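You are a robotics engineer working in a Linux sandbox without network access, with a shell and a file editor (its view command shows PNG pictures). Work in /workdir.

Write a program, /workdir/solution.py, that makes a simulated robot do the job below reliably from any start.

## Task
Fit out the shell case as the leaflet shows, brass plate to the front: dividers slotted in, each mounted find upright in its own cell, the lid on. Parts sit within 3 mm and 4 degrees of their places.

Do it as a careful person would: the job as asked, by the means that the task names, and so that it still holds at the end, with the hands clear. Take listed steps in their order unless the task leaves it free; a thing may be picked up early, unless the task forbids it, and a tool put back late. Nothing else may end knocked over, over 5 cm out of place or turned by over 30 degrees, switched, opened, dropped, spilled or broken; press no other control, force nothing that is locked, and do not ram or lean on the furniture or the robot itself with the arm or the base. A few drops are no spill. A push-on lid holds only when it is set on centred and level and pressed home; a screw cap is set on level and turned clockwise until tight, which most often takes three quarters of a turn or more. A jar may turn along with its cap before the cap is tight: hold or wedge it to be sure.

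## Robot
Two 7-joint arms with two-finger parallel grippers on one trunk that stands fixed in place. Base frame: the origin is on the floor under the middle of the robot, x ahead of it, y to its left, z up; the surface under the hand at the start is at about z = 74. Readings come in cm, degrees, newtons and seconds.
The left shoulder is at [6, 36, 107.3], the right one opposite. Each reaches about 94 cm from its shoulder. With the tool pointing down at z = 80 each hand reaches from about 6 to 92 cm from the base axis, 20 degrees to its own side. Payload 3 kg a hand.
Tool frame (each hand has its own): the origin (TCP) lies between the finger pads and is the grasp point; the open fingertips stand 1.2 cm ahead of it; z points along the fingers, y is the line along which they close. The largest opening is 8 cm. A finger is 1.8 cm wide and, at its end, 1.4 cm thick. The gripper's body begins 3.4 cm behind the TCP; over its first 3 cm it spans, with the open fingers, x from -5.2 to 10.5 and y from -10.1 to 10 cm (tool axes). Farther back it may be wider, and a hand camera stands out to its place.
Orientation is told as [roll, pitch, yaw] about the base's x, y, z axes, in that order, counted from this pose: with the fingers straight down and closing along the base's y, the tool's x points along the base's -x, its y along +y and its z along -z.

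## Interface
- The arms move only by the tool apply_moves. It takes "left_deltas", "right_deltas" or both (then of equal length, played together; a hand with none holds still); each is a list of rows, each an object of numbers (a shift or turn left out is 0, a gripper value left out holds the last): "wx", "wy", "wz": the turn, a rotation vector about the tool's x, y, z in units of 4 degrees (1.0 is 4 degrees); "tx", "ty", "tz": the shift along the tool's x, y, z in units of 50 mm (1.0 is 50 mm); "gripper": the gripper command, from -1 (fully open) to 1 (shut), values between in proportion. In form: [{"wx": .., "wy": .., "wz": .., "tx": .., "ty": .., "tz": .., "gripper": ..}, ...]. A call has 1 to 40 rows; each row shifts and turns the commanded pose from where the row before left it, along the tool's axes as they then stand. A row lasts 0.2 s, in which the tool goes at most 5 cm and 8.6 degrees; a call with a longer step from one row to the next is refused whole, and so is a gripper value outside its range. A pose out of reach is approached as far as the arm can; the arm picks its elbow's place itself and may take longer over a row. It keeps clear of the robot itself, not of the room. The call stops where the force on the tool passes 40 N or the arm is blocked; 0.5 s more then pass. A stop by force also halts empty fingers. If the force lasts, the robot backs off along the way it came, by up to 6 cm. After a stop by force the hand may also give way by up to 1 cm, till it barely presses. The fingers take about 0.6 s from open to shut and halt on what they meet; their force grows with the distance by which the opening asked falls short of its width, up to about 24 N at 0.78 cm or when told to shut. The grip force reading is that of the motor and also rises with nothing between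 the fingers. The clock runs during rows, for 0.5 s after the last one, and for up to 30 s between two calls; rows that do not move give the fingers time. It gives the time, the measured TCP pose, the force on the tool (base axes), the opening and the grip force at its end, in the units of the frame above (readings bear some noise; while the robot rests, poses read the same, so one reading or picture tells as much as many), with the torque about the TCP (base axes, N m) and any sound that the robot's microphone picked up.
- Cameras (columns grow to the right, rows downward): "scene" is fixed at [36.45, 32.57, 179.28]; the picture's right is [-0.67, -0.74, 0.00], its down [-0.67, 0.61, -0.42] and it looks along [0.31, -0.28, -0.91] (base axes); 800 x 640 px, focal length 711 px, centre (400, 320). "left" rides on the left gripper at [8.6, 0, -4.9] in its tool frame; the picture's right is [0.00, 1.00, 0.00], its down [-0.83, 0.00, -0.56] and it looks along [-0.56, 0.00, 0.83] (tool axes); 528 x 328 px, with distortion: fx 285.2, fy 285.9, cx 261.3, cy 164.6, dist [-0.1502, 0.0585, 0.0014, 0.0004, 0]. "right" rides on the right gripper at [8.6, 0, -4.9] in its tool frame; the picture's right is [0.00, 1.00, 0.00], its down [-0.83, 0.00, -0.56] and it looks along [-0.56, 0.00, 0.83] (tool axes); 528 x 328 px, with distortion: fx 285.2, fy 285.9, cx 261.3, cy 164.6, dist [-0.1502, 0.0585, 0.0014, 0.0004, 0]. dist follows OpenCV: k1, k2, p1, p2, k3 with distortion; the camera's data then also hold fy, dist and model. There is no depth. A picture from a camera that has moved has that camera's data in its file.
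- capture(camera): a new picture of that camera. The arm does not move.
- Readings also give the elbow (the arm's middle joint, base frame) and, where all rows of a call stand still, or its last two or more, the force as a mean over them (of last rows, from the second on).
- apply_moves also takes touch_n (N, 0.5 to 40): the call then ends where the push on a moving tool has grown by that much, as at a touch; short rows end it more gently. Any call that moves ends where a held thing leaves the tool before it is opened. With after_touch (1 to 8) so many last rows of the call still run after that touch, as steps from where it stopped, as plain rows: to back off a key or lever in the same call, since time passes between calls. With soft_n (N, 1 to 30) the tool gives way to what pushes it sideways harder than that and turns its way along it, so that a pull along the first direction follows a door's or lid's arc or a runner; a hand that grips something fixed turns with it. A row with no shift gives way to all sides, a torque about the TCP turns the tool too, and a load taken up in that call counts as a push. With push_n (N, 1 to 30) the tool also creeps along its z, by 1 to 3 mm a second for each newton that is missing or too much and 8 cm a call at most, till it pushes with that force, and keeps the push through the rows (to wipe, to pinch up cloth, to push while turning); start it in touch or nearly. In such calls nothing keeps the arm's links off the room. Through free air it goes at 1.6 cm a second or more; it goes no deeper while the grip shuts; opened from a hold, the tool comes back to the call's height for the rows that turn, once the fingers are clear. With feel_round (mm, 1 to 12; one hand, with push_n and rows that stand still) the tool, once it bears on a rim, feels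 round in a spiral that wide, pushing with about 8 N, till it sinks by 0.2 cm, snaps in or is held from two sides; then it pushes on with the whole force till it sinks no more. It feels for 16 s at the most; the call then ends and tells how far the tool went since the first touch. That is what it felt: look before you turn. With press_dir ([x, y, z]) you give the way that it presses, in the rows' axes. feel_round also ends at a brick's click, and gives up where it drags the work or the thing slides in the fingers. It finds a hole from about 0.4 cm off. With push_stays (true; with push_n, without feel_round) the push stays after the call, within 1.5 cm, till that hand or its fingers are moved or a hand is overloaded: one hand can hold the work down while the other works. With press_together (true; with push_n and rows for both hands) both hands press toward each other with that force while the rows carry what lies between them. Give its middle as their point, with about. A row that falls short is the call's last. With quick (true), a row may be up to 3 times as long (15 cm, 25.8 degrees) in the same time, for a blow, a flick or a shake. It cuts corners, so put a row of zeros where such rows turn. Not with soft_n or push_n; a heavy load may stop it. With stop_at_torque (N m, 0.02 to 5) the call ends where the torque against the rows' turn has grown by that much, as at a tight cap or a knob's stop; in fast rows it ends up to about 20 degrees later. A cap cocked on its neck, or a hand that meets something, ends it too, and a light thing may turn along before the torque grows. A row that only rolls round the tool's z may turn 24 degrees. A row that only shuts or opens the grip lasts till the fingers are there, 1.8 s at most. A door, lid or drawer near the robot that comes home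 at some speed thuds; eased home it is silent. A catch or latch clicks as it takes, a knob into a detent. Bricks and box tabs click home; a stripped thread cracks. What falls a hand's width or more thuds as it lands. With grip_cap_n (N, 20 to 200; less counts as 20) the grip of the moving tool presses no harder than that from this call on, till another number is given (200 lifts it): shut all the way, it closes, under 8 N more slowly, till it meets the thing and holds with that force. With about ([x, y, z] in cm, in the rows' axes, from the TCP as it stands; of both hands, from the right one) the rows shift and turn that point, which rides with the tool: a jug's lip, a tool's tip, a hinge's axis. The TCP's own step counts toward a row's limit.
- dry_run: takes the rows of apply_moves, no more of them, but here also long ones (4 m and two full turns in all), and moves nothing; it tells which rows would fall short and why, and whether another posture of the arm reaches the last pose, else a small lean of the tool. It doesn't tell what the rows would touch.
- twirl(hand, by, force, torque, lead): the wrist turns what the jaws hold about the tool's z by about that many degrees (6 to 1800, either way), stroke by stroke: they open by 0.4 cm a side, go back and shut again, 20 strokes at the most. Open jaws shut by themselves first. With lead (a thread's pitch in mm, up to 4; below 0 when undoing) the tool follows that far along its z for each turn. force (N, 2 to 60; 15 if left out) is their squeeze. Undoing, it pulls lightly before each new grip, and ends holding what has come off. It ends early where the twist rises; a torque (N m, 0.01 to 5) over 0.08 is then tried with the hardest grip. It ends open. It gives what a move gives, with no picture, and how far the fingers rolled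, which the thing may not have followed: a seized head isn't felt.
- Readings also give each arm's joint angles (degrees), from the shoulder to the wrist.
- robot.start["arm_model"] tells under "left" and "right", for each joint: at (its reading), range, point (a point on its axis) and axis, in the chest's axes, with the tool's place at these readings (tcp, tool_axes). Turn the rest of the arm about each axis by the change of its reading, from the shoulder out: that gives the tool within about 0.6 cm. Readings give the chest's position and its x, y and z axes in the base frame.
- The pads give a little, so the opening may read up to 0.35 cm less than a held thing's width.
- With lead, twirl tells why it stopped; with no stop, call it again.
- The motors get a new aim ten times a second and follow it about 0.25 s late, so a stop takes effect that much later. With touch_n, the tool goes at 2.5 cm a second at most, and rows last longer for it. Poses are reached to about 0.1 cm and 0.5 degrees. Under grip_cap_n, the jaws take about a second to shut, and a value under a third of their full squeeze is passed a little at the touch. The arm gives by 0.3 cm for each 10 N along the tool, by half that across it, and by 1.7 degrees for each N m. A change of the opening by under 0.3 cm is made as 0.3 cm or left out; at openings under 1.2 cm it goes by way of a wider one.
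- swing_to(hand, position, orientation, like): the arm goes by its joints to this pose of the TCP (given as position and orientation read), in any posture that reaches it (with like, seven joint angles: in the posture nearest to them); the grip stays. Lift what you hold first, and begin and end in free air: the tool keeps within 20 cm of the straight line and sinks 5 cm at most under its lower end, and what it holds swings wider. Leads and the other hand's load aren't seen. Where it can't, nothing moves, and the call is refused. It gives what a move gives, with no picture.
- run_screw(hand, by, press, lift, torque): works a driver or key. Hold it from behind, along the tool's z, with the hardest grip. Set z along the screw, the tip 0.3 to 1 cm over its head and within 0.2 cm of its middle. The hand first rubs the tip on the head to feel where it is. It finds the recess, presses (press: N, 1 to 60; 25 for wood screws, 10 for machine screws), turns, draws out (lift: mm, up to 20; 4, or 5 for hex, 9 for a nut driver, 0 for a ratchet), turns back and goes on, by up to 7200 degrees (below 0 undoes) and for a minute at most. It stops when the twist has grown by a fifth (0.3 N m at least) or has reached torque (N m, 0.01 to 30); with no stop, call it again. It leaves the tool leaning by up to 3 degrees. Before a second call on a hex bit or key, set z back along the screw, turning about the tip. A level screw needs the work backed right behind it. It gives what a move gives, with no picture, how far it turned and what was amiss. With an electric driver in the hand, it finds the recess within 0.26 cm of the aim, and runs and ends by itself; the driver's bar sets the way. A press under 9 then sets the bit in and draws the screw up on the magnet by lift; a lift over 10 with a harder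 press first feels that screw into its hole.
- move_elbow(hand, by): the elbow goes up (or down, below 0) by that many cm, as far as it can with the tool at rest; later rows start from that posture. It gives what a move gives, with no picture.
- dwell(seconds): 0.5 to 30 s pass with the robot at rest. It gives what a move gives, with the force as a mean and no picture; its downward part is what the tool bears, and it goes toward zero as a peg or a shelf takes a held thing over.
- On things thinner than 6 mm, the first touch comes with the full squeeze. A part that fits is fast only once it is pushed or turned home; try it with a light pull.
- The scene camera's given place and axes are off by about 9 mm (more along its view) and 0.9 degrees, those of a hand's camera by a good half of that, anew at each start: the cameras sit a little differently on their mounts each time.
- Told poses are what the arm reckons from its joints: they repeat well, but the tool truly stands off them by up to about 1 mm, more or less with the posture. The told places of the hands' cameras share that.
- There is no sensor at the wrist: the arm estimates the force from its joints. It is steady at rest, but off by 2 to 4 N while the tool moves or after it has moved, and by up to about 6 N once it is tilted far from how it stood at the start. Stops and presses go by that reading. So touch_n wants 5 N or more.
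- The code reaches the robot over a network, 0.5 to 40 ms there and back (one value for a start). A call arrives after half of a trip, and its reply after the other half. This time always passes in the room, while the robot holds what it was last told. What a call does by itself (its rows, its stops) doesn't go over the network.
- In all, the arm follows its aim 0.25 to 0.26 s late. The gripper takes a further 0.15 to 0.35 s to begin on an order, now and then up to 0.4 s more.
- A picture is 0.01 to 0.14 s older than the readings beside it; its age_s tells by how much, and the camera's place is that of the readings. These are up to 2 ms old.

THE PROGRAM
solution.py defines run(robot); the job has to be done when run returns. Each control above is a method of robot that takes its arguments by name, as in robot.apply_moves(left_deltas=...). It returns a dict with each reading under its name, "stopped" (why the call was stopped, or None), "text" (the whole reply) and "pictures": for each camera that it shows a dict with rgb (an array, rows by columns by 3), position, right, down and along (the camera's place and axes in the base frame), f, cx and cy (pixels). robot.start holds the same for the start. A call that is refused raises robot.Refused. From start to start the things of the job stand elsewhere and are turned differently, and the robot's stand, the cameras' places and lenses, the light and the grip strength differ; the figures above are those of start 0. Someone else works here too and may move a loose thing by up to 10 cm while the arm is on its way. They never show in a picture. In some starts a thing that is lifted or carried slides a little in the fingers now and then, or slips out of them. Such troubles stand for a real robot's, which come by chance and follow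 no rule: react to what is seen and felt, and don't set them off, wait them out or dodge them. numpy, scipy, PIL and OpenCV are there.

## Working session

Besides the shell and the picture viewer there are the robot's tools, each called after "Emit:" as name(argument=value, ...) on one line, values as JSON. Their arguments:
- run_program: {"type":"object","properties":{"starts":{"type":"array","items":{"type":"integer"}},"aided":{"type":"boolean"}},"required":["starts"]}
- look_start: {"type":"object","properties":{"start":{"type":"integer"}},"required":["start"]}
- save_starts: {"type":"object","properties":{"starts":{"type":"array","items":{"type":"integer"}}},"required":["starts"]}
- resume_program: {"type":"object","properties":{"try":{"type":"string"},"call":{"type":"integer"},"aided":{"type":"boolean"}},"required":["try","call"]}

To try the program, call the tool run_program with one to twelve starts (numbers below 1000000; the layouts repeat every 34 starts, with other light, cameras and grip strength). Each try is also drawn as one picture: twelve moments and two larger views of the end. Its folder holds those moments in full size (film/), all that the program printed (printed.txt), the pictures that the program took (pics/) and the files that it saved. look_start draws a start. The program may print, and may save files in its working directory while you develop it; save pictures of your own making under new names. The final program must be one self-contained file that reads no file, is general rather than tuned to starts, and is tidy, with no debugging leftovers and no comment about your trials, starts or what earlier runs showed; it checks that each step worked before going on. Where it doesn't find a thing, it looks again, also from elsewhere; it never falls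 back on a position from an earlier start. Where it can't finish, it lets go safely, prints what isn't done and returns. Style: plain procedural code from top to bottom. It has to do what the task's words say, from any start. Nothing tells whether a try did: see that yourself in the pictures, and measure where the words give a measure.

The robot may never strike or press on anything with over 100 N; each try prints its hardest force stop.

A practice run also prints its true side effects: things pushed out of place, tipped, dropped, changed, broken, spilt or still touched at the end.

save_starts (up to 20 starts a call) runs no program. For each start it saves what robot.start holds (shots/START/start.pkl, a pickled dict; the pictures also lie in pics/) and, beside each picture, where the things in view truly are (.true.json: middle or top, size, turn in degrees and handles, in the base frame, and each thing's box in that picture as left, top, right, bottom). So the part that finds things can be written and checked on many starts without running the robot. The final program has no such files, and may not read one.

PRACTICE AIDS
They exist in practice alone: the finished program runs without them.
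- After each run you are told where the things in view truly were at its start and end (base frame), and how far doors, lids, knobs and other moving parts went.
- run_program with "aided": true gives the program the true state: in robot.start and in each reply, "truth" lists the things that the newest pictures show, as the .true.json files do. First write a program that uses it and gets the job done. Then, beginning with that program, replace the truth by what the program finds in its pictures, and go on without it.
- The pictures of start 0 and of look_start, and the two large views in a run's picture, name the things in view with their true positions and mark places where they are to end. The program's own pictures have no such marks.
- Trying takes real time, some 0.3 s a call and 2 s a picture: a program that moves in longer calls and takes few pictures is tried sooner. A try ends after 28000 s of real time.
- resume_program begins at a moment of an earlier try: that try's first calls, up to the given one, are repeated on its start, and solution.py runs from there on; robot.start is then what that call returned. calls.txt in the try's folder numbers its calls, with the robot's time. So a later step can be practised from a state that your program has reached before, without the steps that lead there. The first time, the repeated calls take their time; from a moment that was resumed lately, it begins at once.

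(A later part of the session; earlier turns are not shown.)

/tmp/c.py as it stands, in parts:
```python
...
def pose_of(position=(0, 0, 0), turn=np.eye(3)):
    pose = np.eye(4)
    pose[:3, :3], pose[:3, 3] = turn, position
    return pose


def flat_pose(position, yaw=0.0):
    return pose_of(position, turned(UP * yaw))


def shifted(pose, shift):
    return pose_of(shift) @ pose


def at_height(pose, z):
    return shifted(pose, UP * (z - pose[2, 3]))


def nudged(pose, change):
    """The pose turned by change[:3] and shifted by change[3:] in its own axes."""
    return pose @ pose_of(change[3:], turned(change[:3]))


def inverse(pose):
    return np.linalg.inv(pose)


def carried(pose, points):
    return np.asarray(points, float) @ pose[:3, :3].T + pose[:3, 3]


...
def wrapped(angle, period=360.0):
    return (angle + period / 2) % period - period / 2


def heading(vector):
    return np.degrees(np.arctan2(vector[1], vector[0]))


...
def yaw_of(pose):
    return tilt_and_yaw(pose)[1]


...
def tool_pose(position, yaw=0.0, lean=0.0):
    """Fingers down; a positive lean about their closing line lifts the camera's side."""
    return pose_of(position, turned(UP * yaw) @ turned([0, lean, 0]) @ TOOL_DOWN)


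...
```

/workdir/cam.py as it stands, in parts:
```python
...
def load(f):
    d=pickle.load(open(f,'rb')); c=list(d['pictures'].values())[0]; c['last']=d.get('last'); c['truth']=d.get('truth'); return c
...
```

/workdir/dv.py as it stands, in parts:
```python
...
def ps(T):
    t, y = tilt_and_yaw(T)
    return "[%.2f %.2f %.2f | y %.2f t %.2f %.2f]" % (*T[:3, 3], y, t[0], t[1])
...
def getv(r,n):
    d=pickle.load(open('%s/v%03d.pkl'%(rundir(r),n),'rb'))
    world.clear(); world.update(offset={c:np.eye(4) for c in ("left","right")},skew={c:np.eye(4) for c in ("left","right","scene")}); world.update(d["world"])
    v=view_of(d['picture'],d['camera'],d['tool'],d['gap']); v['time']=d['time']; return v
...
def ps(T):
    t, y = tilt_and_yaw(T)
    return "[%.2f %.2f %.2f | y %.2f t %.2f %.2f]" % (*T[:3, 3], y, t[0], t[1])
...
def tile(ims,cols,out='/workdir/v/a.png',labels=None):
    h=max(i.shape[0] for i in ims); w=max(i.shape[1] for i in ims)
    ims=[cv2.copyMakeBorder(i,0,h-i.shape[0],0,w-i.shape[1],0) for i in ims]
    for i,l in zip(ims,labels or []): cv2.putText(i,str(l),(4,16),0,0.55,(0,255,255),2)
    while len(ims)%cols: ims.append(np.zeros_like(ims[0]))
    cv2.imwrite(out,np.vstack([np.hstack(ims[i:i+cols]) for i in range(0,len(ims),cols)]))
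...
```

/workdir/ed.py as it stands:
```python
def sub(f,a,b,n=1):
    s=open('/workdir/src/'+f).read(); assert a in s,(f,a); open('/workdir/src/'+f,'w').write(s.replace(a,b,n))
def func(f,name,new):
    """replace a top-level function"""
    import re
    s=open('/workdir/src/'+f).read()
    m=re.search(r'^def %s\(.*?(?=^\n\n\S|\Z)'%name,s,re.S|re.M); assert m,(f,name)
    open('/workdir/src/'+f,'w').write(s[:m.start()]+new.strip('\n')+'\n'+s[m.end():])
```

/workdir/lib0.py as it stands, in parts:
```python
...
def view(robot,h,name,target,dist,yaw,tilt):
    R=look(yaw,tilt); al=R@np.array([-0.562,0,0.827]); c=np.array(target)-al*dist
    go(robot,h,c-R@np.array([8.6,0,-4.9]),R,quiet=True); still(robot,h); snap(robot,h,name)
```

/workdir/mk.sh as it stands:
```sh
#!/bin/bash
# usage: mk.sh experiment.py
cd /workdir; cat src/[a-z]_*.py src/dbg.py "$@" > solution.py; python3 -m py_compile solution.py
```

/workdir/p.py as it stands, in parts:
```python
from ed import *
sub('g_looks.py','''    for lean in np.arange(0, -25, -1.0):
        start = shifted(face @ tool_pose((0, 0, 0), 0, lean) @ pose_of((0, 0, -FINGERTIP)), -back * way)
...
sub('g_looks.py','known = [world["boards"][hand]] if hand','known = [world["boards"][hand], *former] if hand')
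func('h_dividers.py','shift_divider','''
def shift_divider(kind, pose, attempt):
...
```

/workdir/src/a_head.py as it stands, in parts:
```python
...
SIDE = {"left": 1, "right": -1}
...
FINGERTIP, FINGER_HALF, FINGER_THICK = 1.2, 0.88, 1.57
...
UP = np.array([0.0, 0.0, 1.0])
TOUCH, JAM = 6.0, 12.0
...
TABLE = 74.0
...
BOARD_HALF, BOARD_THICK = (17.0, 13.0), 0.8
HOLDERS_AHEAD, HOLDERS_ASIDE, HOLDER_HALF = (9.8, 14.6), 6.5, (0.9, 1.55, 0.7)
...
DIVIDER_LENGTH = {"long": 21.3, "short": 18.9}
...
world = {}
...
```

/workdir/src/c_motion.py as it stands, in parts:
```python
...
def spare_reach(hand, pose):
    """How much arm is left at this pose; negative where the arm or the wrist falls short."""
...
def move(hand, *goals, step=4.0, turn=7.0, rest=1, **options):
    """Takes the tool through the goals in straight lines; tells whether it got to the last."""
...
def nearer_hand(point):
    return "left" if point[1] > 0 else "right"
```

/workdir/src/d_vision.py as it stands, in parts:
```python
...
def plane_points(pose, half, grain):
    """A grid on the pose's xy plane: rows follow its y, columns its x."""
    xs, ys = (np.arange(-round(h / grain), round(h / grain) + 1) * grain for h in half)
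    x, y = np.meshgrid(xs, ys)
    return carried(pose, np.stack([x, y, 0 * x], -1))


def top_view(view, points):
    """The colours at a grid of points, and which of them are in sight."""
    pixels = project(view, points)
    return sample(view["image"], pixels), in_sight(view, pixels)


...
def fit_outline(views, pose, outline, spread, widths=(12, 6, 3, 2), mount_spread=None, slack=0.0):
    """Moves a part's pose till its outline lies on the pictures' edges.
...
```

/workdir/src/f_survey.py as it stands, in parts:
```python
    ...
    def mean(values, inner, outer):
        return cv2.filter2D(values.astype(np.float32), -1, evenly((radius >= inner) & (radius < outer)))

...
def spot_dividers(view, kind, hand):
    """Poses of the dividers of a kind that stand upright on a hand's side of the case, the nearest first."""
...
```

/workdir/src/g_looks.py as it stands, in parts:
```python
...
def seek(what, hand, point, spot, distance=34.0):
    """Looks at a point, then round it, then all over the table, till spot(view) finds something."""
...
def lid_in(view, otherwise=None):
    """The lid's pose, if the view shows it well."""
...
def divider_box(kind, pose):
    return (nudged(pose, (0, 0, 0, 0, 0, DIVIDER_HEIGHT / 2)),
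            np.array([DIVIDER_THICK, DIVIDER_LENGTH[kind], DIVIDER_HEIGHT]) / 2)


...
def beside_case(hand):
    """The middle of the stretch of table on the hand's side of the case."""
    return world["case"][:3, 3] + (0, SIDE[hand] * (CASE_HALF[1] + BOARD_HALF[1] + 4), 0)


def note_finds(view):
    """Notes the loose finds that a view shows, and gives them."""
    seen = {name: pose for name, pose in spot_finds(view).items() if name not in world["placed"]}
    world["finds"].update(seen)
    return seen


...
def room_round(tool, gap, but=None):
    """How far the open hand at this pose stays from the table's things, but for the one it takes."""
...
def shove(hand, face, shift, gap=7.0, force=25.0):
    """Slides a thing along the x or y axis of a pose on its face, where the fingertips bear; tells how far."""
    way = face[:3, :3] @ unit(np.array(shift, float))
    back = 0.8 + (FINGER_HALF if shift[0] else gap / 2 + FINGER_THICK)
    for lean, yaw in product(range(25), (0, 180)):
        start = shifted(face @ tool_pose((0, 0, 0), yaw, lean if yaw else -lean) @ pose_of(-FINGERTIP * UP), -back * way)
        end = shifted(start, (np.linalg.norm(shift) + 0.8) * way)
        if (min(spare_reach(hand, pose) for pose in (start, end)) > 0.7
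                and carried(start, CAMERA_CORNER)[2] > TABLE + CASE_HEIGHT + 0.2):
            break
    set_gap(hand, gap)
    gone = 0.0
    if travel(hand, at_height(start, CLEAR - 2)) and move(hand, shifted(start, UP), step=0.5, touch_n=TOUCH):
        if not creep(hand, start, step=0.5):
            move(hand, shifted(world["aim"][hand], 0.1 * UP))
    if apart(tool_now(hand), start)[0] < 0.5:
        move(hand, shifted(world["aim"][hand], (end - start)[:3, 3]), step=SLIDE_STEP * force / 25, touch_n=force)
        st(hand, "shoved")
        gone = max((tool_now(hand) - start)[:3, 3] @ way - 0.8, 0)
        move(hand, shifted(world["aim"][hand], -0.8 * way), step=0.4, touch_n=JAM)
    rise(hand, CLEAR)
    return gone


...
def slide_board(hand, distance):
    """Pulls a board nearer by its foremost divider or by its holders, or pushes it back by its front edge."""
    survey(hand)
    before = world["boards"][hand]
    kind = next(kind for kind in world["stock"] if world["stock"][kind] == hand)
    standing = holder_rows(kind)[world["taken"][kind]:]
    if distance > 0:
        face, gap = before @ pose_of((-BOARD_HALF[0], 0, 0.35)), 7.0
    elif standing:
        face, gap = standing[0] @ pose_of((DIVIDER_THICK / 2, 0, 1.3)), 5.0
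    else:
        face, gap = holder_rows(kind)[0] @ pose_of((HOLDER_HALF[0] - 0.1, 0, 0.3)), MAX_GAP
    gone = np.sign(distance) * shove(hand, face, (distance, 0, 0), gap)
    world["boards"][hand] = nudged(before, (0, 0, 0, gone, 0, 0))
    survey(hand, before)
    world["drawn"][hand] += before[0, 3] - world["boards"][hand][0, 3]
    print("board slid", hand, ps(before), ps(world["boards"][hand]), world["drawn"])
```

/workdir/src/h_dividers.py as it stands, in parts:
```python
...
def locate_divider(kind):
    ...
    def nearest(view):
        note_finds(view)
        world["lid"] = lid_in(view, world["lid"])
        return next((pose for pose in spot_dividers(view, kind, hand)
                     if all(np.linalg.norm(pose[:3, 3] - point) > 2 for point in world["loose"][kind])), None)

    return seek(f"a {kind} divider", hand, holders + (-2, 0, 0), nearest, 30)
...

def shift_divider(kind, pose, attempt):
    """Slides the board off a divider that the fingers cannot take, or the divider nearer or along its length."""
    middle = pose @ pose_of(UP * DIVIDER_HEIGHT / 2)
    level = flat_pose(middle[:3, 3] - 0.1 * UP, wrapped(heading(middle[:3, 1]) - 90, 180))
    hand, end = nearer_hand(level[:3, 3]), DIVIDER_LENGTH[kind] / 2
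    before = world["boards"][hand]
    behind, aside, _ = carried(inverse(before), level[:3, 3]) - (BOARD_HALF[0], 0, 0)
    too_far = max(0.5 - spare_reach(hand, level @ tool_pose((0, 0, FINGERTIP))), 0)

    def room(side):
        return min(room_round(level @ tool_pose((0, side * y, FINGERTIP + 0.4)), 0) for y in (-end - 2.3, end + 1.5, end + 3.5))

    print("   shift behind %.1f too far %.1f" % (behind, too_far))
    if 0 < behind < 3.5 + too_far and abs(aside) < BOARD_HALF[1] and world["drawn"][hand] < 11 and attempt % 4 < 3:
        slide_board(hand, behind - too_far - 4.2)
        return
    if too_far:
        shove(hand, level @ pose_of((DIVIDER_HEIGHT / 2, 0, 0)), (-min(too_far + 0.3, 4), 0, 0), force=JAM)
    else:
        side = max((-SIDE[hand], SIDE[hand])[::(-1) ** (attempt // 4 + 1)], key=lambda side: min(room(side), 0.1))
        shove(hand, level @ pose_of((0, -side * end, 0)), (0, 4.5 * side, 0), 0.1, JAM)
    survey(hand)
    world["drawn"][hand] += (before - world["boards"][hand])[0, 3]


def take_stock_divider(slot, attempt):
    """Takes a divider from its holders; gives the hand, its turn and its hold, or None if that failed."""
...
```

```bash
cd /workdir && cat > t71.py <<'E'
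from dv import *
rows=pickle.load(open('boardrows.pkl','rb'))
ims=[];labs=[]
sel=[r for r in rows if r[5]==2][::7]+[r for r in rows if r[5]==0][::22]
for d,n,h,c,yaw,tk in sel:
    v=getv(d,n); B=flat_pose((c[0],c[1],TABLE),wrapped(yaw+90))
    col,seen=top_view(v,plane_points(B@pose_of((12.2,0,1.3)),(8,12),0.08))
    im=np.clip(col*seen[...,None],0,255).astype(np.uint8)[:,:,::-1].copy()
    im=np.ascontiguousarray(im.transpose(1,0,2)[::-1,::-1])
    for x in HOLDERS_AHEAD:
        for y in (-6.5,6.5): cv2.circle(im,(int(150-y/0.08),int(100-(x-12.2)/0.08)),2,(0,0,255),-1)
    ims.append(im); labs.append(d[-12:]+' %d'%n)
tile(ims,5,labels=labs)
E
python3 t71.py
```

```text
(no output)
```

View /workdir/v/a.png

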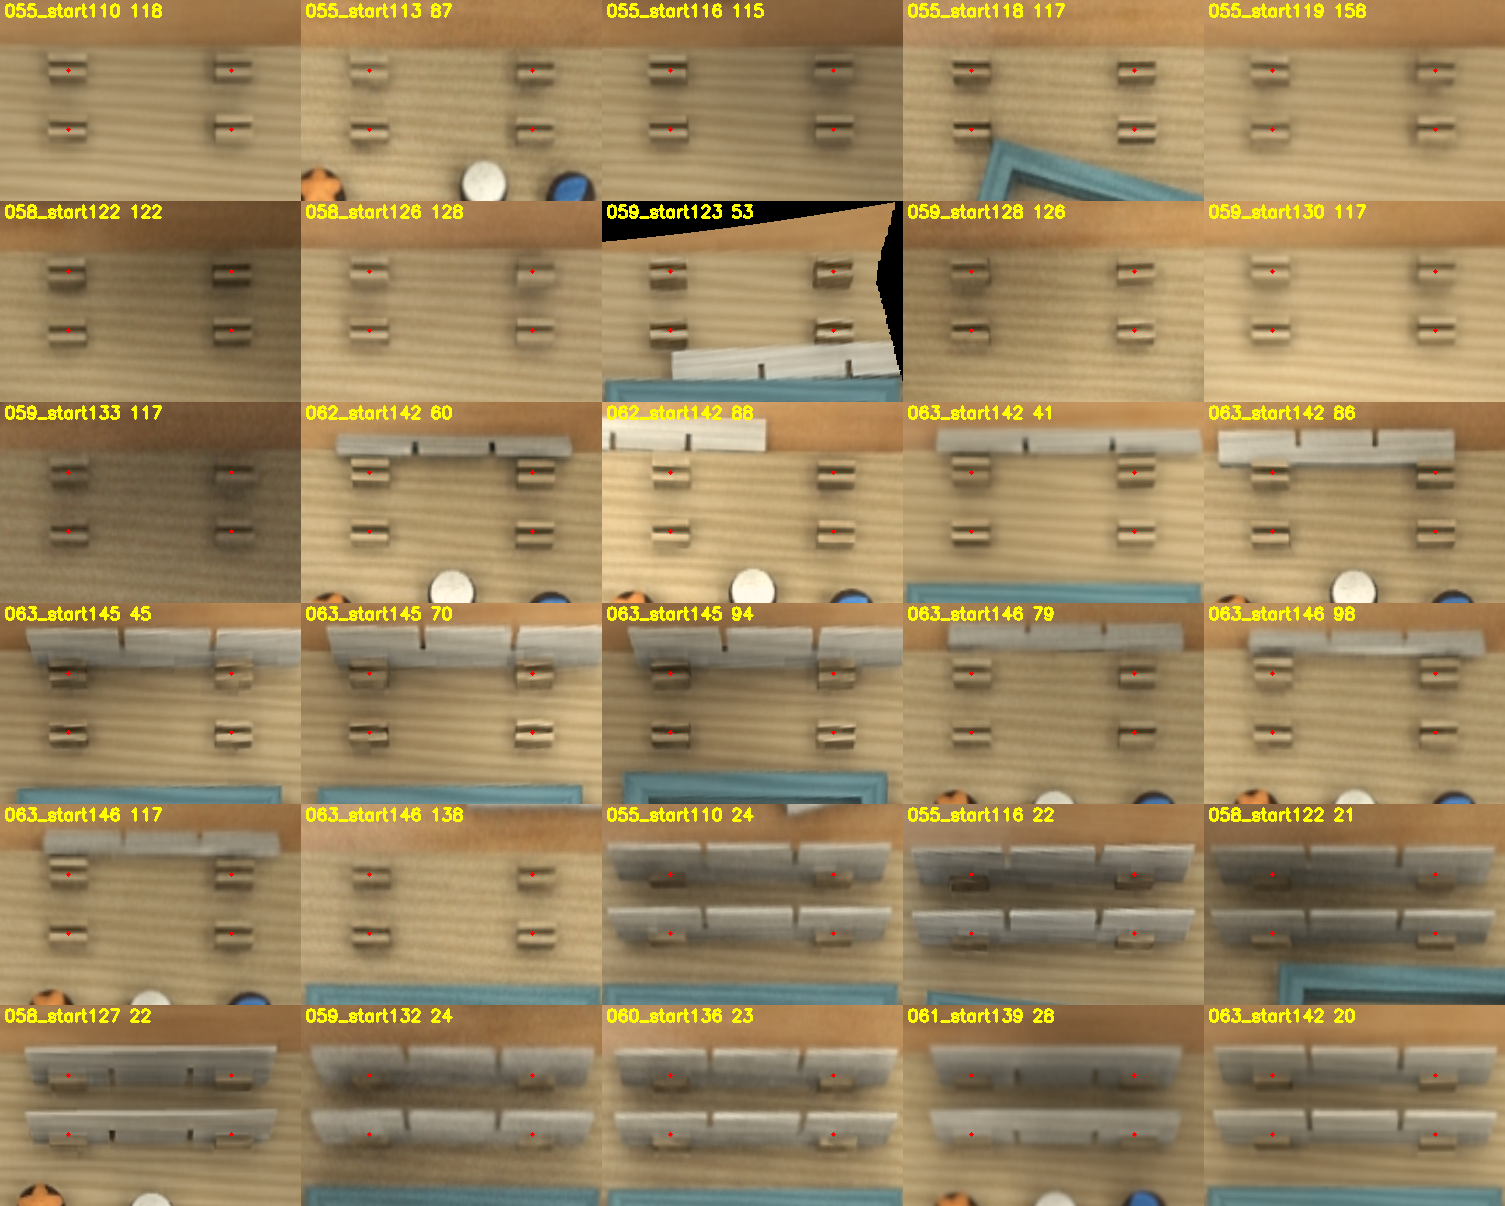

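```bash
cd /workdir && cat > t72.py <<'E'
from dv import *
rows=pickle.load(open('boardrows.pkl','rb'))
def by_holders(view, board):
    points = plane_points(board @ pose_of((np.mean(HOLDERS_AHEAD), 0, BOARD_THICK + 0.9)), (9.4, 9.8), 0.1)
    shade = np.log(top_view(view, points)[0].sum(-1) + 1)
    aside = np.abs(np.abs(np.linspace(-9.8, 9.8, len(shade))) - HOLDERS_ASIDE)
    dark = shade[(aside > 2) & (aside < 3.3)].mean(0) - shade[aside < 1.2].mean(0)
    lines = (dark - ndimage.gaussian_filter1d(dark, 5) / 2).clip(-0.3, 0.3)
    pitch = round(10 * np.ptp(HOLDERS_AHEAD))
    scores = lines[:-pitch] + lines[pitch:]
    k=scores.argmax(); s2=scores.copy(); s2[max(k-8,0):k+9]=-9
    return board @ pose_of(((scores.argmax() - len(scores) // 2) / 10, 0, 0)), scores.max(), s2.max()
rng=np.random.default_rng(0); E=[]
for d,n,h,c,yaw,tk in rows:
    if tk<2: continue
    v=getv(d,n); B=flat_pose((c[0],c[1],TABLE),wrapped(yaw+90))
    G=B@flat_pose((rng.uniform(-4,4),rng.normal()*.2,0),rng.normal()*.7)
    P,s,s2=by_holders(v,G); e=(inverse(B)@P)[0,3]; E.append((e,s,s2))
    if abs(e)>0.3 or s-s2<0.05: print(d[-12:],n,'%.2f %.2f %.2f'%(e,s,s2))
E=np.array(E); print(np.median(E,0),E.std(0),E.min(0),E.max(0))
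E=[]
for d,n,h,c,yaw,tk in rows[::3]:
    if tk: continue
    v=getv(d,n); B=flat_pose((c[0],c[1],TABLE),wrapped(yaw+90))
    for kind in DIVIDER_LENGTH:
        pair=spot_dividers(v,kind,h)
        if len(pair)==2:
            g=at_height(nudged(pair[0], (0, 0, 0, -HOLDERS_AHEAD[0], 0, 0)), TABLE)
            f=fit_outline([v], g, board_outline, (0, 0, 0.3, 0.3, 0.3, 0), (8, 4, 2))
            f2=fit_outline([v], g, board_outline, (0, 0, 0.3, 0, 0.3, 0), (8, 4, 2))
            E.append([(inverse(B)@x)[0,3] for x in (g,f[0],f2[0])]+[f[1],f2[1]])
E=np.array(E); print(np.median(E,0),E.std(0),E.min(0),E.max(0))
E
python3 t72.py
```

```text
055_start113 86 -0.20 0.60 0.57
055_start114 121 -1.48 0.60 0.60
055_start114 122 -0.25 0.60 0.59
055_start115 81 -0.31 0.60 0.52
055_start115 82 -1.24 0.60 0.60
055_start117 118 -1.03 0.60 0.60
055_start117 119 0.01 0.60 0.57
055_start118 116 -1.26 0.60 0.60
055_start118 117 -1.26 0.60 0.60
055_start118 118 -0.10 0.60 0.59
055_start118 119 -1.16 0.60 0.60
055_start118 120 -1.38 0.60 0.60
055_start118 123 -1.31 0.60 0.60
058_start122 121 -0.17 0.60 0.59
058_start122 122 -1.45 0.60 0.60
058_start124 137 -0.08 0.60 0.59
058_start127 116 -0.29 0.60 0.57
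059_start123 47 -1.38 0.60 0.60
059_start123 48 -1.54 0.60 0.60
059_start123 52 -1.36 0.60 0.60
059_start123 53 -1.36 0.60 0.60
059_start123 149 -1.57 0.60 0.60
059_start123 150 -1.68 0.60 0.60
059_start123 151 -1.48 0.60 0.60
059_start129 119 -1.11 0.60 0.60
059_start129 120 -1.07 0.60 0.60
059_start129 121 -1.16 0.60 0.60
059_start132 124 -0.24 0.60 0.56
059_start132 125 -1.20 0.60 0.60
062_start142 60 -0.27 0.60 0.58
062_start142 72 -1.39 0.60 0.60
062_start142 80 -1.55 0.54 0.53
062_start142 84 -0.35 0.60 0.54
062_start142 88 -0.28 0.60 0.60
062_start142 92 -1.49 0.60 0.60
062_start142 96 -1.43 0.60 0.60
062_start142 100 -1.46 0.60 0.60
062_start142 104 -1.54 0.60 0.60
062_start142 108 -1.48 0.60 0.60
063_start142 37 -0.13 0.60 0.57
063_start142 41 -1.41 0.60 0.60
063_start142 42 -1.37 0.60 0.60
063_start142 46 -1.49 0.60 0.60
063_start142 70 -0.25 0.43 0.43
063_start142 74 -1.45 0.52 0.42
063_start142 82 -0.31 0.60 0.54
063_start142 86 -1.43 0.60 0.60
063_start142 87 -0.33 0.60 0.60
063_start142 100 -1.45 0.60 0.60
063_start142 102 -1.38 0.60 0.60
063_start142 103 -1.48 0.60 0.60
063_start145 41 -0.08 0.60 0.58
063_start145 45 -1.32 0.60 0.60
063_start145 49 -0.13 0.60 0.56
063_start145 53 -0.00 0.60 0.60
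063_start145 54 -1.45 0.60 0.60
063_start145 58 -0.01 0.60 0.60
063_start145 62 -1.39 0.59 0.52
063_start145 66 -1.44 0.60 0.60
063_start145 74 -0.01 0.55 0.52
063_start145 82 -0.08 0.60 0.55
063_start145 94 -0.15 0.60 0.59
063_start146 37 -1.46 0.60 0.60
063_start146 38 -1.44 0.60 0.60
063_start146 42 -1.44 0.60 0.60
063_start146 50 -1.49 0.60 0.60
063_start146 54 -1.44 0.60 0.60
063_start146 55 -1.55 0.60 0.60
063_start146 79 -0.18 0.60 0.57
063_start146 84 -0.20 0.60 0.59
063_start146 88 -1.40 0.60 0.60
063_start146 93 -0.13 0.60 0.57
063_start146 107 -0.13 0.60 0.57
063_start146 111 -1.39 0.60 0.59
063_start146 117 -0.12 0.60 0.58
063_start146 126 -1.24 0.60 0.60
063_start146 134 -1.24 0.60 0.60
063_start146 137 -1.45 0.60 0.60
063_start146 138 -1.49 0.60 0.60
063_start146 139 -0.11 0.60 0.59
[-0.2   0.6   0.54] [0.6  0.02 0.07] [-1.68  0.43  0.3 ] [0.03 0.6  0.6 ]
[ 0.1  -0.02  0.1   0.8   0.7 ] [0.09 0.16 0.09 0.09 0.11] [-0.08 -0.35 -0.08  0.38  0.24] [0.34 0.58 0.34 0.84 0.83]
```

```bash
cd /workdir && cat > t72.py <<'E'
from dv import *
rows=pickle.load(open('boardrows.pkl','rb'))
def prof(view, board):
    points = plane_points(board @ pose_of((np.mean(HOLDERS_AHEAD), 0, BOARD_THICK + 0.9)), (10.4, 9.8), 0.1)
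    shade = np.log(top_view(view, points)[0].sum(-1) + 1)
    aside = np.abs(np.abs(np.linspace(-9.8, 9.8, len(shade))) - HOLDERS_ASIDE)
    return shade[(aside > 2) & (aside < 3.3)].mean(0) - shade[aside < 1.2].mean(0)
rng=np.random.default_rng(0); P=[]
for d,n,h,c,yaw,tk in rows:
    if tk<2: continue
    v=getv(d,n); B=flat_pose((c[0],c[1],TABLE),wrapped(yaw+90))
    P.append(prof(v,B@flat_pose((0,rng.normal()*.2,0),rng.normal()*.5)))
P=np.array(P); np.save('hp.npy',P)
print(np.round(np.median(P,0)[104-24-25:104-24+15],2)); print(np.round(np.median(P,0)[104+24-25:104+24+15],2))
E
python3 t72.py; cat > t73.py <<'E'
import numpy as np
from scipy import ndimage
P=np.load('hp.npy')
def ev(f,name):
    E=[]
    for d in P:
        l=f(d); s=l[:-48]+l[48:]; k=s[20:-20].argmax()+20; s2=s.copy(); s2[max(k-6,0):k+7]=-9
        E.append(((k-len(s)//2)/10,s[k],s2[20:-20].max()/s[k]))
    E=np.array(E); print(name,np.round(np.median(E,0),2),np.round(E.min(0),2),np.round(E.max(0),2),(np.abs(E[:,0])>0.5).sum())
r=np.roll
ev(lambda d:d-r(d,5)+r(d,12)*.5-r(d,-5)*.5,'a')
ev(lambda d:d-r(d,5)+r(d,12),'b')
ev(lambda d:np.minimum(d,r(d,12))-r(d,5),'c')
ev(lambda d:np.minimum(d,r(d,12)),'d')
ev(lambda d:np.minimum(d,2*r(d,12))-r(d,5)/2,'e')
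ev(lambda d:d+r(d,12),'f')
ev(lambda d:d+r(d,12)-r(d,5)/2-r(d,-6)/2-r(d,19)/2,'g')
E
python3 t73.py
```

```text
[ 0.06  0.07  0.09  0.11  0.13  0.16  0.17  0.19  0.2   0.25  0.3   0.37  0.39  0.39  0.33  0.22  0.08 -0.04 -0.12 -0.12 -0.08  0.06  0.27  0.53  0.68  0.66
  0.49  0.27  0.08 -0.02 -0.04 -0.02  0.01  0.06  0.09  0.09  0.09  0.09  0.08  0.08]
[ 0.11  0.12  0.13  0.14  0.16  0.17  0.19  0.23  0.28  0.34  0.4   0.41  0.42  0.38  0.29  0.18  0.05 -0.05 -0.09 -0.06 -0.01  0.09  0.26  0.43  0.55  0.53
  0.41  0.24  0.09  0.   -0.01 -0.01  0.01  0.04  0.05  0.06  0.07  0.06  0.06  0.04]
a [-0.1   1.99  0.55] [-0.2   1.05  0.43] [0.2  2.96 0.71] 0
b [-0.1   2.39  0.67] [-0.2   1.5   0.55] [0.2  3.49 0.89] 0
c [-0.1   1.06  0.56] [-0.3   0.55  0.37] [0.1  1.52 0.79] 0
d [-0.1   0.83  0.58] [-0.3   0.4   0.43] [0.2  1.37 0.86] 0
e [-0.1   1.4   0.53] [-0.2   0.73  0.4 ] [0.2  2.21 0.74] 0
f [-0.1   2.21  0.7 ] [-0.2   1.23  0.58] [0.2  3.29 0.94] 0
g [-0.1   2.18  0.74] [-0.2   1.29  0.58] [1.2  3.26 0.97] 1
```

```bash
cd /workdir && cp -r src src_bak_063 && cat > p64.py <<'E'
from ed import *
func('g_looks.py','survey','''
def stock_in(view, kind, hand):
    """The dividers of a kind that a view shows in their holders on a hand's side of the case, the nearest first."""
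    return [pose for pose in spot_dividers(view, kind, hand)
            if all(np.linalg.norm(pose[:3, 3] - point) > 2 for point in world["loose"][kind])]


def by_holders(view, board):
    """The board's pose, moved lengthwise to where the view shows the dark slots and fronts of its empty holders."""
    points = plane_points(board @ pose_of((np.mean(HOLDERS_AHEAD), 0, BOARD_THICK + 0.9)), (10.4, 9.8), 0.1)
    shade = np.log(top_view(view, points)[0].sum(-1) + 1)
    aside = np.abs(np.abs(np.linspace(-9.8, 9.8, len(shade))) - HOLDERS_ASIDE)
    dark = shade[(aside > 2) & (aside < 3.3)].mean(0) - shade[aside < 1.2].mean(0)
    slots = dark - np.roll(dark, 5) + (np.roll(dark, 12) - np.roll(dark, -5)) / 2
    pitch = round(10 * np.ptp(HOLDERS_AHEAD))
    scores = (slots[:-pitch] + slots[pitch:])[20:-20]
    return board @ pose_of(((scores.argmax() - len(scores) // 2) / 10 * (scores.max() > 0.6), 0, 0))


def survey(hand):
    """Notes the board on the hand's side of the case, and the lid and the finds round it."""
    def board_in(view):
        note_finds(view)
        world["lid"] = lid_in(view, world["lid"])
        guess, empty = world["boards"].get(hand), False
        for kind in DIVIDER_LENGTH:
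            standing, rows = stock_in(view, kind, hand), HOLDERS_AHEAD[world["taken"][kind]:]
            if len(standing) == len(rows) and world["stock"].setdefault(kind, hand) == hand:
                empty = not rows
                guess = guess if empty else at_height(standing[0] @ pose_of((-rows[0], 0, 0)), TABLE)
        if guess is None:
            return None
        pose, share, _ = fit_outline([view], guess, board_outline, (0, 0, 0.3, 0, 0.3, 0), (8, 4, 3), slack=3)
        print("   board", view["n"], ps(guess), ps(by_holders(view, pose) if empty else pose), round(share, 2))
        return None if share < 0.3 else by_holders(view, pose) if empty else pose

    middle = world["boards"][hand][:3, 3] if hand in world["boards"] else beside_case(hand)
    world["boards"][hand] = seek(f"the {hand} board", hand, middle + (-4, 0, 0), board_in, 40)
''')
sub('g_looks.py','if len(standing) == len(rows) and world','if (not rows or len(standing) == len(rows)) and world')
sub('g_looks.py','survey(hand, before)','survey(hand)')
sub('g_looks.py','move(hand, shifted(world["aim"][hand], -0.8 * way), step=0.4, touch_n=JAM)','move(hand, shifted(world["aim"][hand], 0.3 * UP - 0.6 * way), step=0.3, touch_n=JAM)')
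sub('h_dividers.py','''        return next((pose for pose in spot_dividers(view, kind, hand)
                     if all(np.linalg.norm(pose[:3, 3] - point) > 2 for point in world["loose"][kind])), None)
''','''        return next(iter(stock_in(view, kind, hand)), None)
''')
func('h_dividers.py','shift_divider','''
def shift_divider(kind, pose, attempt):
    """Slides the board with or off a divider that the fingers cannot take, or the divider nearer or along its length."""
    middle, half = divider_box(kind, pose)
    level = flat_pose(middle[:3, 3] - 0.1 * UP, wrapped(heading(middle[:3, 1]) - 90, 180))
    hand, end = nearer_hand(level[:3, 3]), half[1]
    before = world["boards"][hand]
    behind, aside, _ = carried(inverse(before), level[:3, 3]) - (BOARD_HALF[0], 0, 0)
    too_far = max(1 - spare_reach(hand, level @ tool_pose((0, 0, FINGERTIP))), 0)
    pull = too_far + (4.2 - behind if behind > 0 else 0.8)

    def room(side):
        return min(room_round(level @ tool_pose((0, side * y, FINGERTIP + 0.4)), 0) for y in (-end - 2.3, end + 1.5, end + 3.5))

    print("   shift behind %.1f too far %.1f" % (behind, too_far))
    if (behind > 0 or too_far) and pull > 0.7 and abs(aside) < BOARD_HALF[1] and world["drawn"][hand] < 11 and attempt % 4 < 3:
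        slide_board(hand, -pull)
        return
    if too_far:
        shove(hand, level @ pose_of((np.abs(level[:3, 0] @ middle[:3, :3]) @ half, 0, 0)), (-min(too_far, 4), 0, 0), force=JAM)
    else:
        side = max((-SIDE[hand], SIDE[hand])[::(-1) ** (attempt // 4 + 1)], key=lambda side: min(room(side), 0.1))
        shove(hand, level @ pose_of((0, -side * end, 0)), (0, 4.5 * side, 0), 0.1, JAM)
    survey(hand)
    world["drawn"][hand] += (before - world["boards"][hand])[0, 3]
''')
E
PYTHONPATH=. python3 p64.py && cat > t74.py <<'E'
from dv import *
import dv
rows=pickle.load(open('boardrows.pkl','rb'))
G=survey.__globals__; G['print']=lambda *a,**k:None
G['note_finds']=lambda v:None; G['lid_in']=lambda v,o:o
rng=np.random.default_rng(1); E=[]
for d,n,h,c,yaw,tk in rows[::3]:
    v=getv(d,n); v['n']=n; B=flat_pose((c[0],c[1],TABLE),wrapped(yaw+90))
    world['boards'][h]=B@flat_pose((rng.uniform(-3,3),rng.normal()*.2,0),rng.normal()*.7)
    G['seek']=lambda what,hand,p,spot,dist:spot(v)
    survey(h); P=world['boards'][h]
    if P is None: print('none',d,n,tk); continue
    e=inverse(B)@P; E.append((e[0,3],e[1,3],yaw_of(e)))
    if abs(e[0,3])>.35 or abs(e[1,3])>.35 or abs(yaw_of(e))>.9: print(d[-12:],n,tk,ps(e))
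E=np.array(E); print(len(E),np.median(E,0),E.std(0),E.min(0),E.max(0))
E
python3 t74.py; cat e33.py full.py
```

```text
058_start123 30 0 [0.01 0.05 0.00 | y 0.91 t 0.00 0.00]
058_start123 85 0 [0.10 0.23 0.00 | y 2.84 t 0.00 0.00]
059_start123 26 0 [-0.00 -0.02 0.00 | y 0.93 t 0.00 0.00]
059_start123 52 2 [-0.16 -0.07 0.00 | y -1.51 t 0.00 0.00]
063_start145 58 2 [-0.06 -0.06 0.00 | y 1.35 t 0.00 0.00]
107 [-0.   -0.03  0.05] [0.12 0.06 0.47] [-0.26 -0.17 -1.51] [0.34 0.23 2.84]
_rng = np.random.default_rng(int(__import__("time").time() * 1000) % 100000)
_take = take_divider; _dropped = set()
def take_divider(hand, kind, pose, hold):
    ok = _take(hand, kind, pose, hold)
    if ok and world["taken"][kind] == 1 and kind not in _dropped:
        _dropped.add(kind)
        at = shifted(world["aim"][hand], (_rng.uniform(0.6, 2.2), _rng.uniform(-2, 2), -_rng.uniform(0, 2)))
        move(hand, at, step=0.5); set_gap(hand, 1.2); print("DROP", kind, at[:3, 3])
        raise Slipped(tool_now(hand))
    return ok
def do_job():
    look_round(); draw_work_near()
    for slot in SLOTS: slot_divider(slot)
    mark("slotted")
def run(robot):
    try:
        _run(_Counter(robot))
        mark("end")
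    except Exception:
        import traceback; traceback.print_exc(file=__import__("sys").stdout)
    print("\n" * 2500)
```

```bash
cd /workdir && ./mk.sh e33.py full.py
```

```text
(no output)
```

Emit:
run_program(starts=[145,146,142,143], aided=true)

```text
start 145: the program ran to its end; ended at 1054 s after 540 calls; force stops 0; side effects: case shell2 on the floor; picture: runs/064_start145/film.png
truly, at the start (base frame, cm): long divider middle [81.7, 27.1, 76.1], turned -93.0 degrees; short divider middle [82.6, -28.5, 76.1], turned -90.0 degrees; long divider middle [86.5, 26.8, 76.1], turned -93.0 degrees; short divider middle [87.4, -28.5, 76.1], turned -90.0 degrees; mounted pink scallop middle [64.9, -37.3, 75.8], turned 24.0 degrees; mounted green sea glass middle [54.6, -21.9, 75.3], turned -104.0 degrees; mounted white sand dollar middle [75.8, -28.5, 75.7], turned -90.0 degrees; mounted brown cockle middle [58.5, -35.3, 75.9], turned -80.0 degrees; mounted orange starfish middle [75.1, -18.7, 75.8], turned -54.0 degrees; mounted purple scallop middle [60.8, -28.5, 75.8], turned -44.0 degrees; mounted blue sea glass middle [74.9, -37.8, 75.6], turned -169.0 degrees; mounted beige whelk middle [66.7, -20.6, 76.1], turned -6.0 degrees; mounted yellow cockle middle [68.3, -28.5, 75.9], turned -113.0 degrees; glazed case lid middle [65.3, 27.9, 76.5], turned 178.0 degrees; shell case middle [73.8, -0.5, 76.3], turned -90.0 degrees; case lid board middle [71.9, 27.6, 74.8], turned -93.0 degrees
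truly, at the end (base frame, cm): long divider middle [73.0, -0.8, 76.5], turned -92.0 degrees; short divider middle [70.1, 2.7, 76.5], turned -2.0 degrees; long divider middle [66.8, -0.6, 76.5], turned -92.0 degrees; short divider middle [69.8, -4.2, 76.5], turned -2.0 degrees; mounted pink scallop middle [64.7, -37.3, 75.8], turned 24.0 degrees; mounted green sea glass middle [26.3, -21.4, 0.8], turned -126.0 degrees; mounted white sand dollar middle [75.6, -28.6, 75.7], turned -91.0 degrees; mounted brown cockle middle [58.3, -35.2, 75.9], turned -81.0 degrees; mounted orange starfish middle [75.0, -18.9, 75.8], turned -54.0 degrees; mounted purple scallop middle [60.7, -28.5, 75.8], turned -45.0 degrees; mounted blue sea glass middle [74.6, -37.9, 75.6], turned -170.0 degrees; mounted beige whelk middle [66.7, -20.7, 76.1], turned -7.0 degrees; mounted yellow cockle middle [68.2, -28.6, 75.9], turned -114.0 degrees; glazed case lid middle [66.5, 27.8, 76.5], turned 176.0 degrees; case lid board middle [71.7, 27.6, 74.8], turned -94.0 degrees; mounted shell board middle [72.6, -28.6, 74.8], turned -91.0 degrees

start 146: the program ran to its end; ended at 887 s after 494 calls; force stops 0; side effects: none; picture: runs/064_start146/film.png
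truly, at the start (base frame, cm): long divider middle [81.2, 30.3, 76.1], turned -91.0 degrees; short divider middle [82.6, -28.5, 76.1], turned -90.0 degrees; long divider middle [86.0, 30.2, 76.1], turned -91.0 degrees; short divider middle [87.4, -28.5, 76.1], turned -90.0 degrees; mounted pink scallop middle [68.3, -36.3, 75.8], turned -90.0 degrees; mounted green sea glass middle [57.7, -19.5, 75.6], turned 29.0 degrees; mounted white sand dollar middle [75.8, -28.5, 75.7], turned -90.0 degrees; mounted brown cockle middle [55.1, -40.7, 75.7], turned 54.0 degrees; mounted orange starfish middle [75.8, -20.7, 75.8], turned -113.0 degrees; mounted purple scallop middle [56.7, -26.4, 75.8], turned 44.0 degrees; mounted blue sea glass middle [75.8, -36.3, 75.6], turned -67.0 degrees; mounted beige whelk middle [68.3, -20.7, 76.1], turned -44.0 degrees; mounted yellow cockle middle [64.5, -29.2, 75.9], turned -138.0 degrees; glazed case lid middle [66.2, 30.5, 76.5], turned -91.0 degrees; mounted shell board middle [72.8, -28.5, 74.8], turned -90.0 degrees; shell case middle [73.8, -0.5, 76.3], turned -90.0 degrees
truly, at the end (base frame, cm): long divider middle [73.6, -0.4, 76.5], turned -92.0 degrees; short divider middle [70.6, 3.2, 76.5], turned -2.0 degrees; long divider middle [67.4, -0.2, 76.5], turned -92.0 degrees; short divider middle [70.4, -3.8, 76.5], turned -2.0 degrees; mounted pink scallop middle [68.4, -36.3, 75.8], turned -90.0 degrees; mounted green sea glass middle [57.7, -19.6, 75.6], turned 29.0 degrees; mounted white sand dollar middle [75.8, -28.5, 75.7], turned -90.0 degrees; mounted brown cockle middle [52.5, -40.8, 75.1], turned 51.0 degrees; mounted orange starfish middle [75.8, -20.7, 75.8], turned -113.0 degrees; mounted purple scallop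 middle [56.9, -26.7, 75.8], turned 43.0 degrees; mounted blue sea glass middle [75.8, -36.3, 75.6], turned -67.0 degrees; mounted beige whelk middle [68.3, -20.7, 76.1], turned -44.0 degrees; mounted yellow cockle middle [64.5, -29.2, 75.9], turned -138.0 degrees; glazed case lid middle [66.0, 30.5, 76.5], turned -92.0 degrees; case lid board middle [71.2, 30.3, 74.8], turned -92.0 degrees; mounted shell board middle [72.8, -28.5, 74.8], turned -90.0 degrees

start 142: the program ran to its end; ended at 974 s after 523 calls; force stops 0; side effects: none; picture: runs/064_start142/film.png
truly, at the start (base frame, cm): long divider middle [81.2, 34.8, 76.1], turned -91.0 degrees; short divider middle [82.6, -23.5, 76.1], turned -90.0 degrees; long divider middle [86.0, 34.7, 76.1], turned -91.0 degrees; short divider middle [87.4, -23.5, 76.1], turned -90.0 degrees; mounted pink scallop middle [68.3, -31.3, 75.8], turned -90.0 degrees; mounted green sea glass middle [61.1, -18.4, 75.6], turned -39.0 degrees; mounted white sand dollar middle [77.4, -23.5, 75.7], turned -67.0 degrees; mounted brown cockle middle [56.3, -36.2, 75.9], turned -136.0 degrees; mounted orange starfish middle [75.5, -14.0, 75.8], turned -38.0 degrees; mounted purple scallop middle [57.2, -25.2, 75.8], turned -91.0 degrees; mounted blue sea glass middle [75.8, -31.3, 75.6], turned -67.0 degrees; mounted beige whelk middle [68.3, -15.7, 76.1], turned -44.0 degrees; mounted yellow cockle middle [68.3, -23.5, 75.9], turned -113.0 degrees; glazed case lid middle [66.2, 35.1, 76.5], turned -91.0 degrees; shell case middle [73.8, 4.5, 76.3], turned -90.0 degrees; case lid board middle [71.4, 35.0, 74.8], turned -91.0 degrees
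truly, at the end (base frame, cm): long divider middle [73.4, 4.6, 76.5], turned -91.0 degrees; short divider middle [70.4, 8.1, 76.5], turned -1.0 degrees; long divider middle [67.2, 4.7, 76.5], turned 89.0 degrees; short divider middle [70.2, 1.1, 76.5], turned -1.0 degrees; mounted pink scallop middle [68.2, -31.4, 75.8], turned -90.0 degrees; mounted green sea glass middle [60.9, -18.5, 75.6], turned -39.0 degrees; mounted white sand dollar middle [77.2, -23.6, 75.7], turned -67.0 degrees; mounted brown cockle middle [56.2, -36.3, 75.9], turned -136.0 degrees; mounted orange starfish middle [75.3, -14.2, 75.8], turned -38.0 degrees; mounted purple scallop middle [57.0, -25.3, 75.8], turned -91.0 degrees; mounted blue sea glass middle [75.6, -31.4, 75.6], turned -67.0 degrees; mounted beige whelk middle [68.1, -15.9, 76.1], turned -44.0 degrees; mounted yellow cockle middle [68.1, -23.6, 75.9], turned -113.0 degrees; glazed case lid middle [66.3, 35.2, 76.5], turned -92.0 degrees; case lid board middle [71.4, 35.0, 74.8], turned -92.0 degrees; mounted shell board middle [72.6, -23.6, 74.8], turned -90.0 degrees

start 143: the program ran to its end; ended at 842 s after 465 calls; force stops 0; side effects: none; picture: runs/064_start143/film.png
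truly, at the start (base frame, cm): long divider middle [81.0, 34.0, 76.1], turned -90.0 degrees; short divider middle [81.0, -23.9, 76.1], turned -94.0 degrees; long divider middle [85.8, 34.0, 76.1], turned -90.0 degrees; short divider middle [85.7, -24.2, 76.1], turned -94.0 degrees; mounted pink scallop middle [66.2, -30.8, 75.8], turned -94.0 degrees; mounted green sea glass middle [59.1, -11.1, 75.6], turned 178.0 degrees; mounted white sand dollar middle [74.2, -23.5, 75.7], turned -94.0 degrees; mounted brown cockle middle [56.3, -33.6, 75.9], turned -173.0 degrees; mounted orange starfish middle [74.6, -15.7, 75.8], turned -117.0 degrees; mounted purple scallop middle [56.6, -22.7, 75.8], turned 98.0 degrees; mounted blue sea glass middle [76.0, -32.1, 75.6], turned -124.0 degrees; mounted beige whelk middle [68.1, -11.6, 76.1], turned -95.0 degrees; mounted yellow cockle middle [66.7, -23.0, 75.9], turned -117.0 degrees; glazed case lid middle [66.6, 30.8, 76.5], turned -86.0 degrees; mounted shell board middle [71.2, -23.3, 74.8], turned -94.0 degrees; case lid board middle [71.2, 33.9, 74.8], turned -90.0 degrees
truly, at the end (base frame, cm): long divider middle [72.7, 4.4, 76.5], turned -91.0 degrees; short divider middle [69.7, 7.9, 76.5], turned 179.0 degrees; long divider middle [66.5, 4.5, 76.5], turned -91.0 degrees; short divider middle [69.6, 0.9, 76.5], turned 179.0 degrees; mounted pink scallop middle [64.7, -30.7, 75.8], turned -94.0 degrees; mounted green sea glass middle [57.6, -11.0, 75.6], turned 178.0 degrees; mounted white sand dollar middle [72.7, -23.4, 75.7], turned -94.0 degrees; mounted brown cockle middle [54.8, -33.5, 75.9], turned -173.0 degrees; mounted orange starfish middle [73.2, -15.6, 75.8], turned -117.0 degrees; mounted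 purple scallop middle [55.1, -22.6, 75.8], turned 98.0 degrees; mounted blue sea glass middle [74.5, -32.0, 75.6], turned -124.0 degrees; mounted beige whelk middle [66.6, -11.5, 76.1], turned -95.0 degrees; mounted yellow cockle middle [65.2, -22.9, 75.9], turned -117.0 degrees; glazed case lid middle [66.5, 30.8, 76.5], turned -86.0 degrees; case lid board middle [71.1, 33.9, 74.8], turned -90.0 degrees; mounted shell board middle [69.6, -23.2, 74.8], turned -94.0 degrees
```

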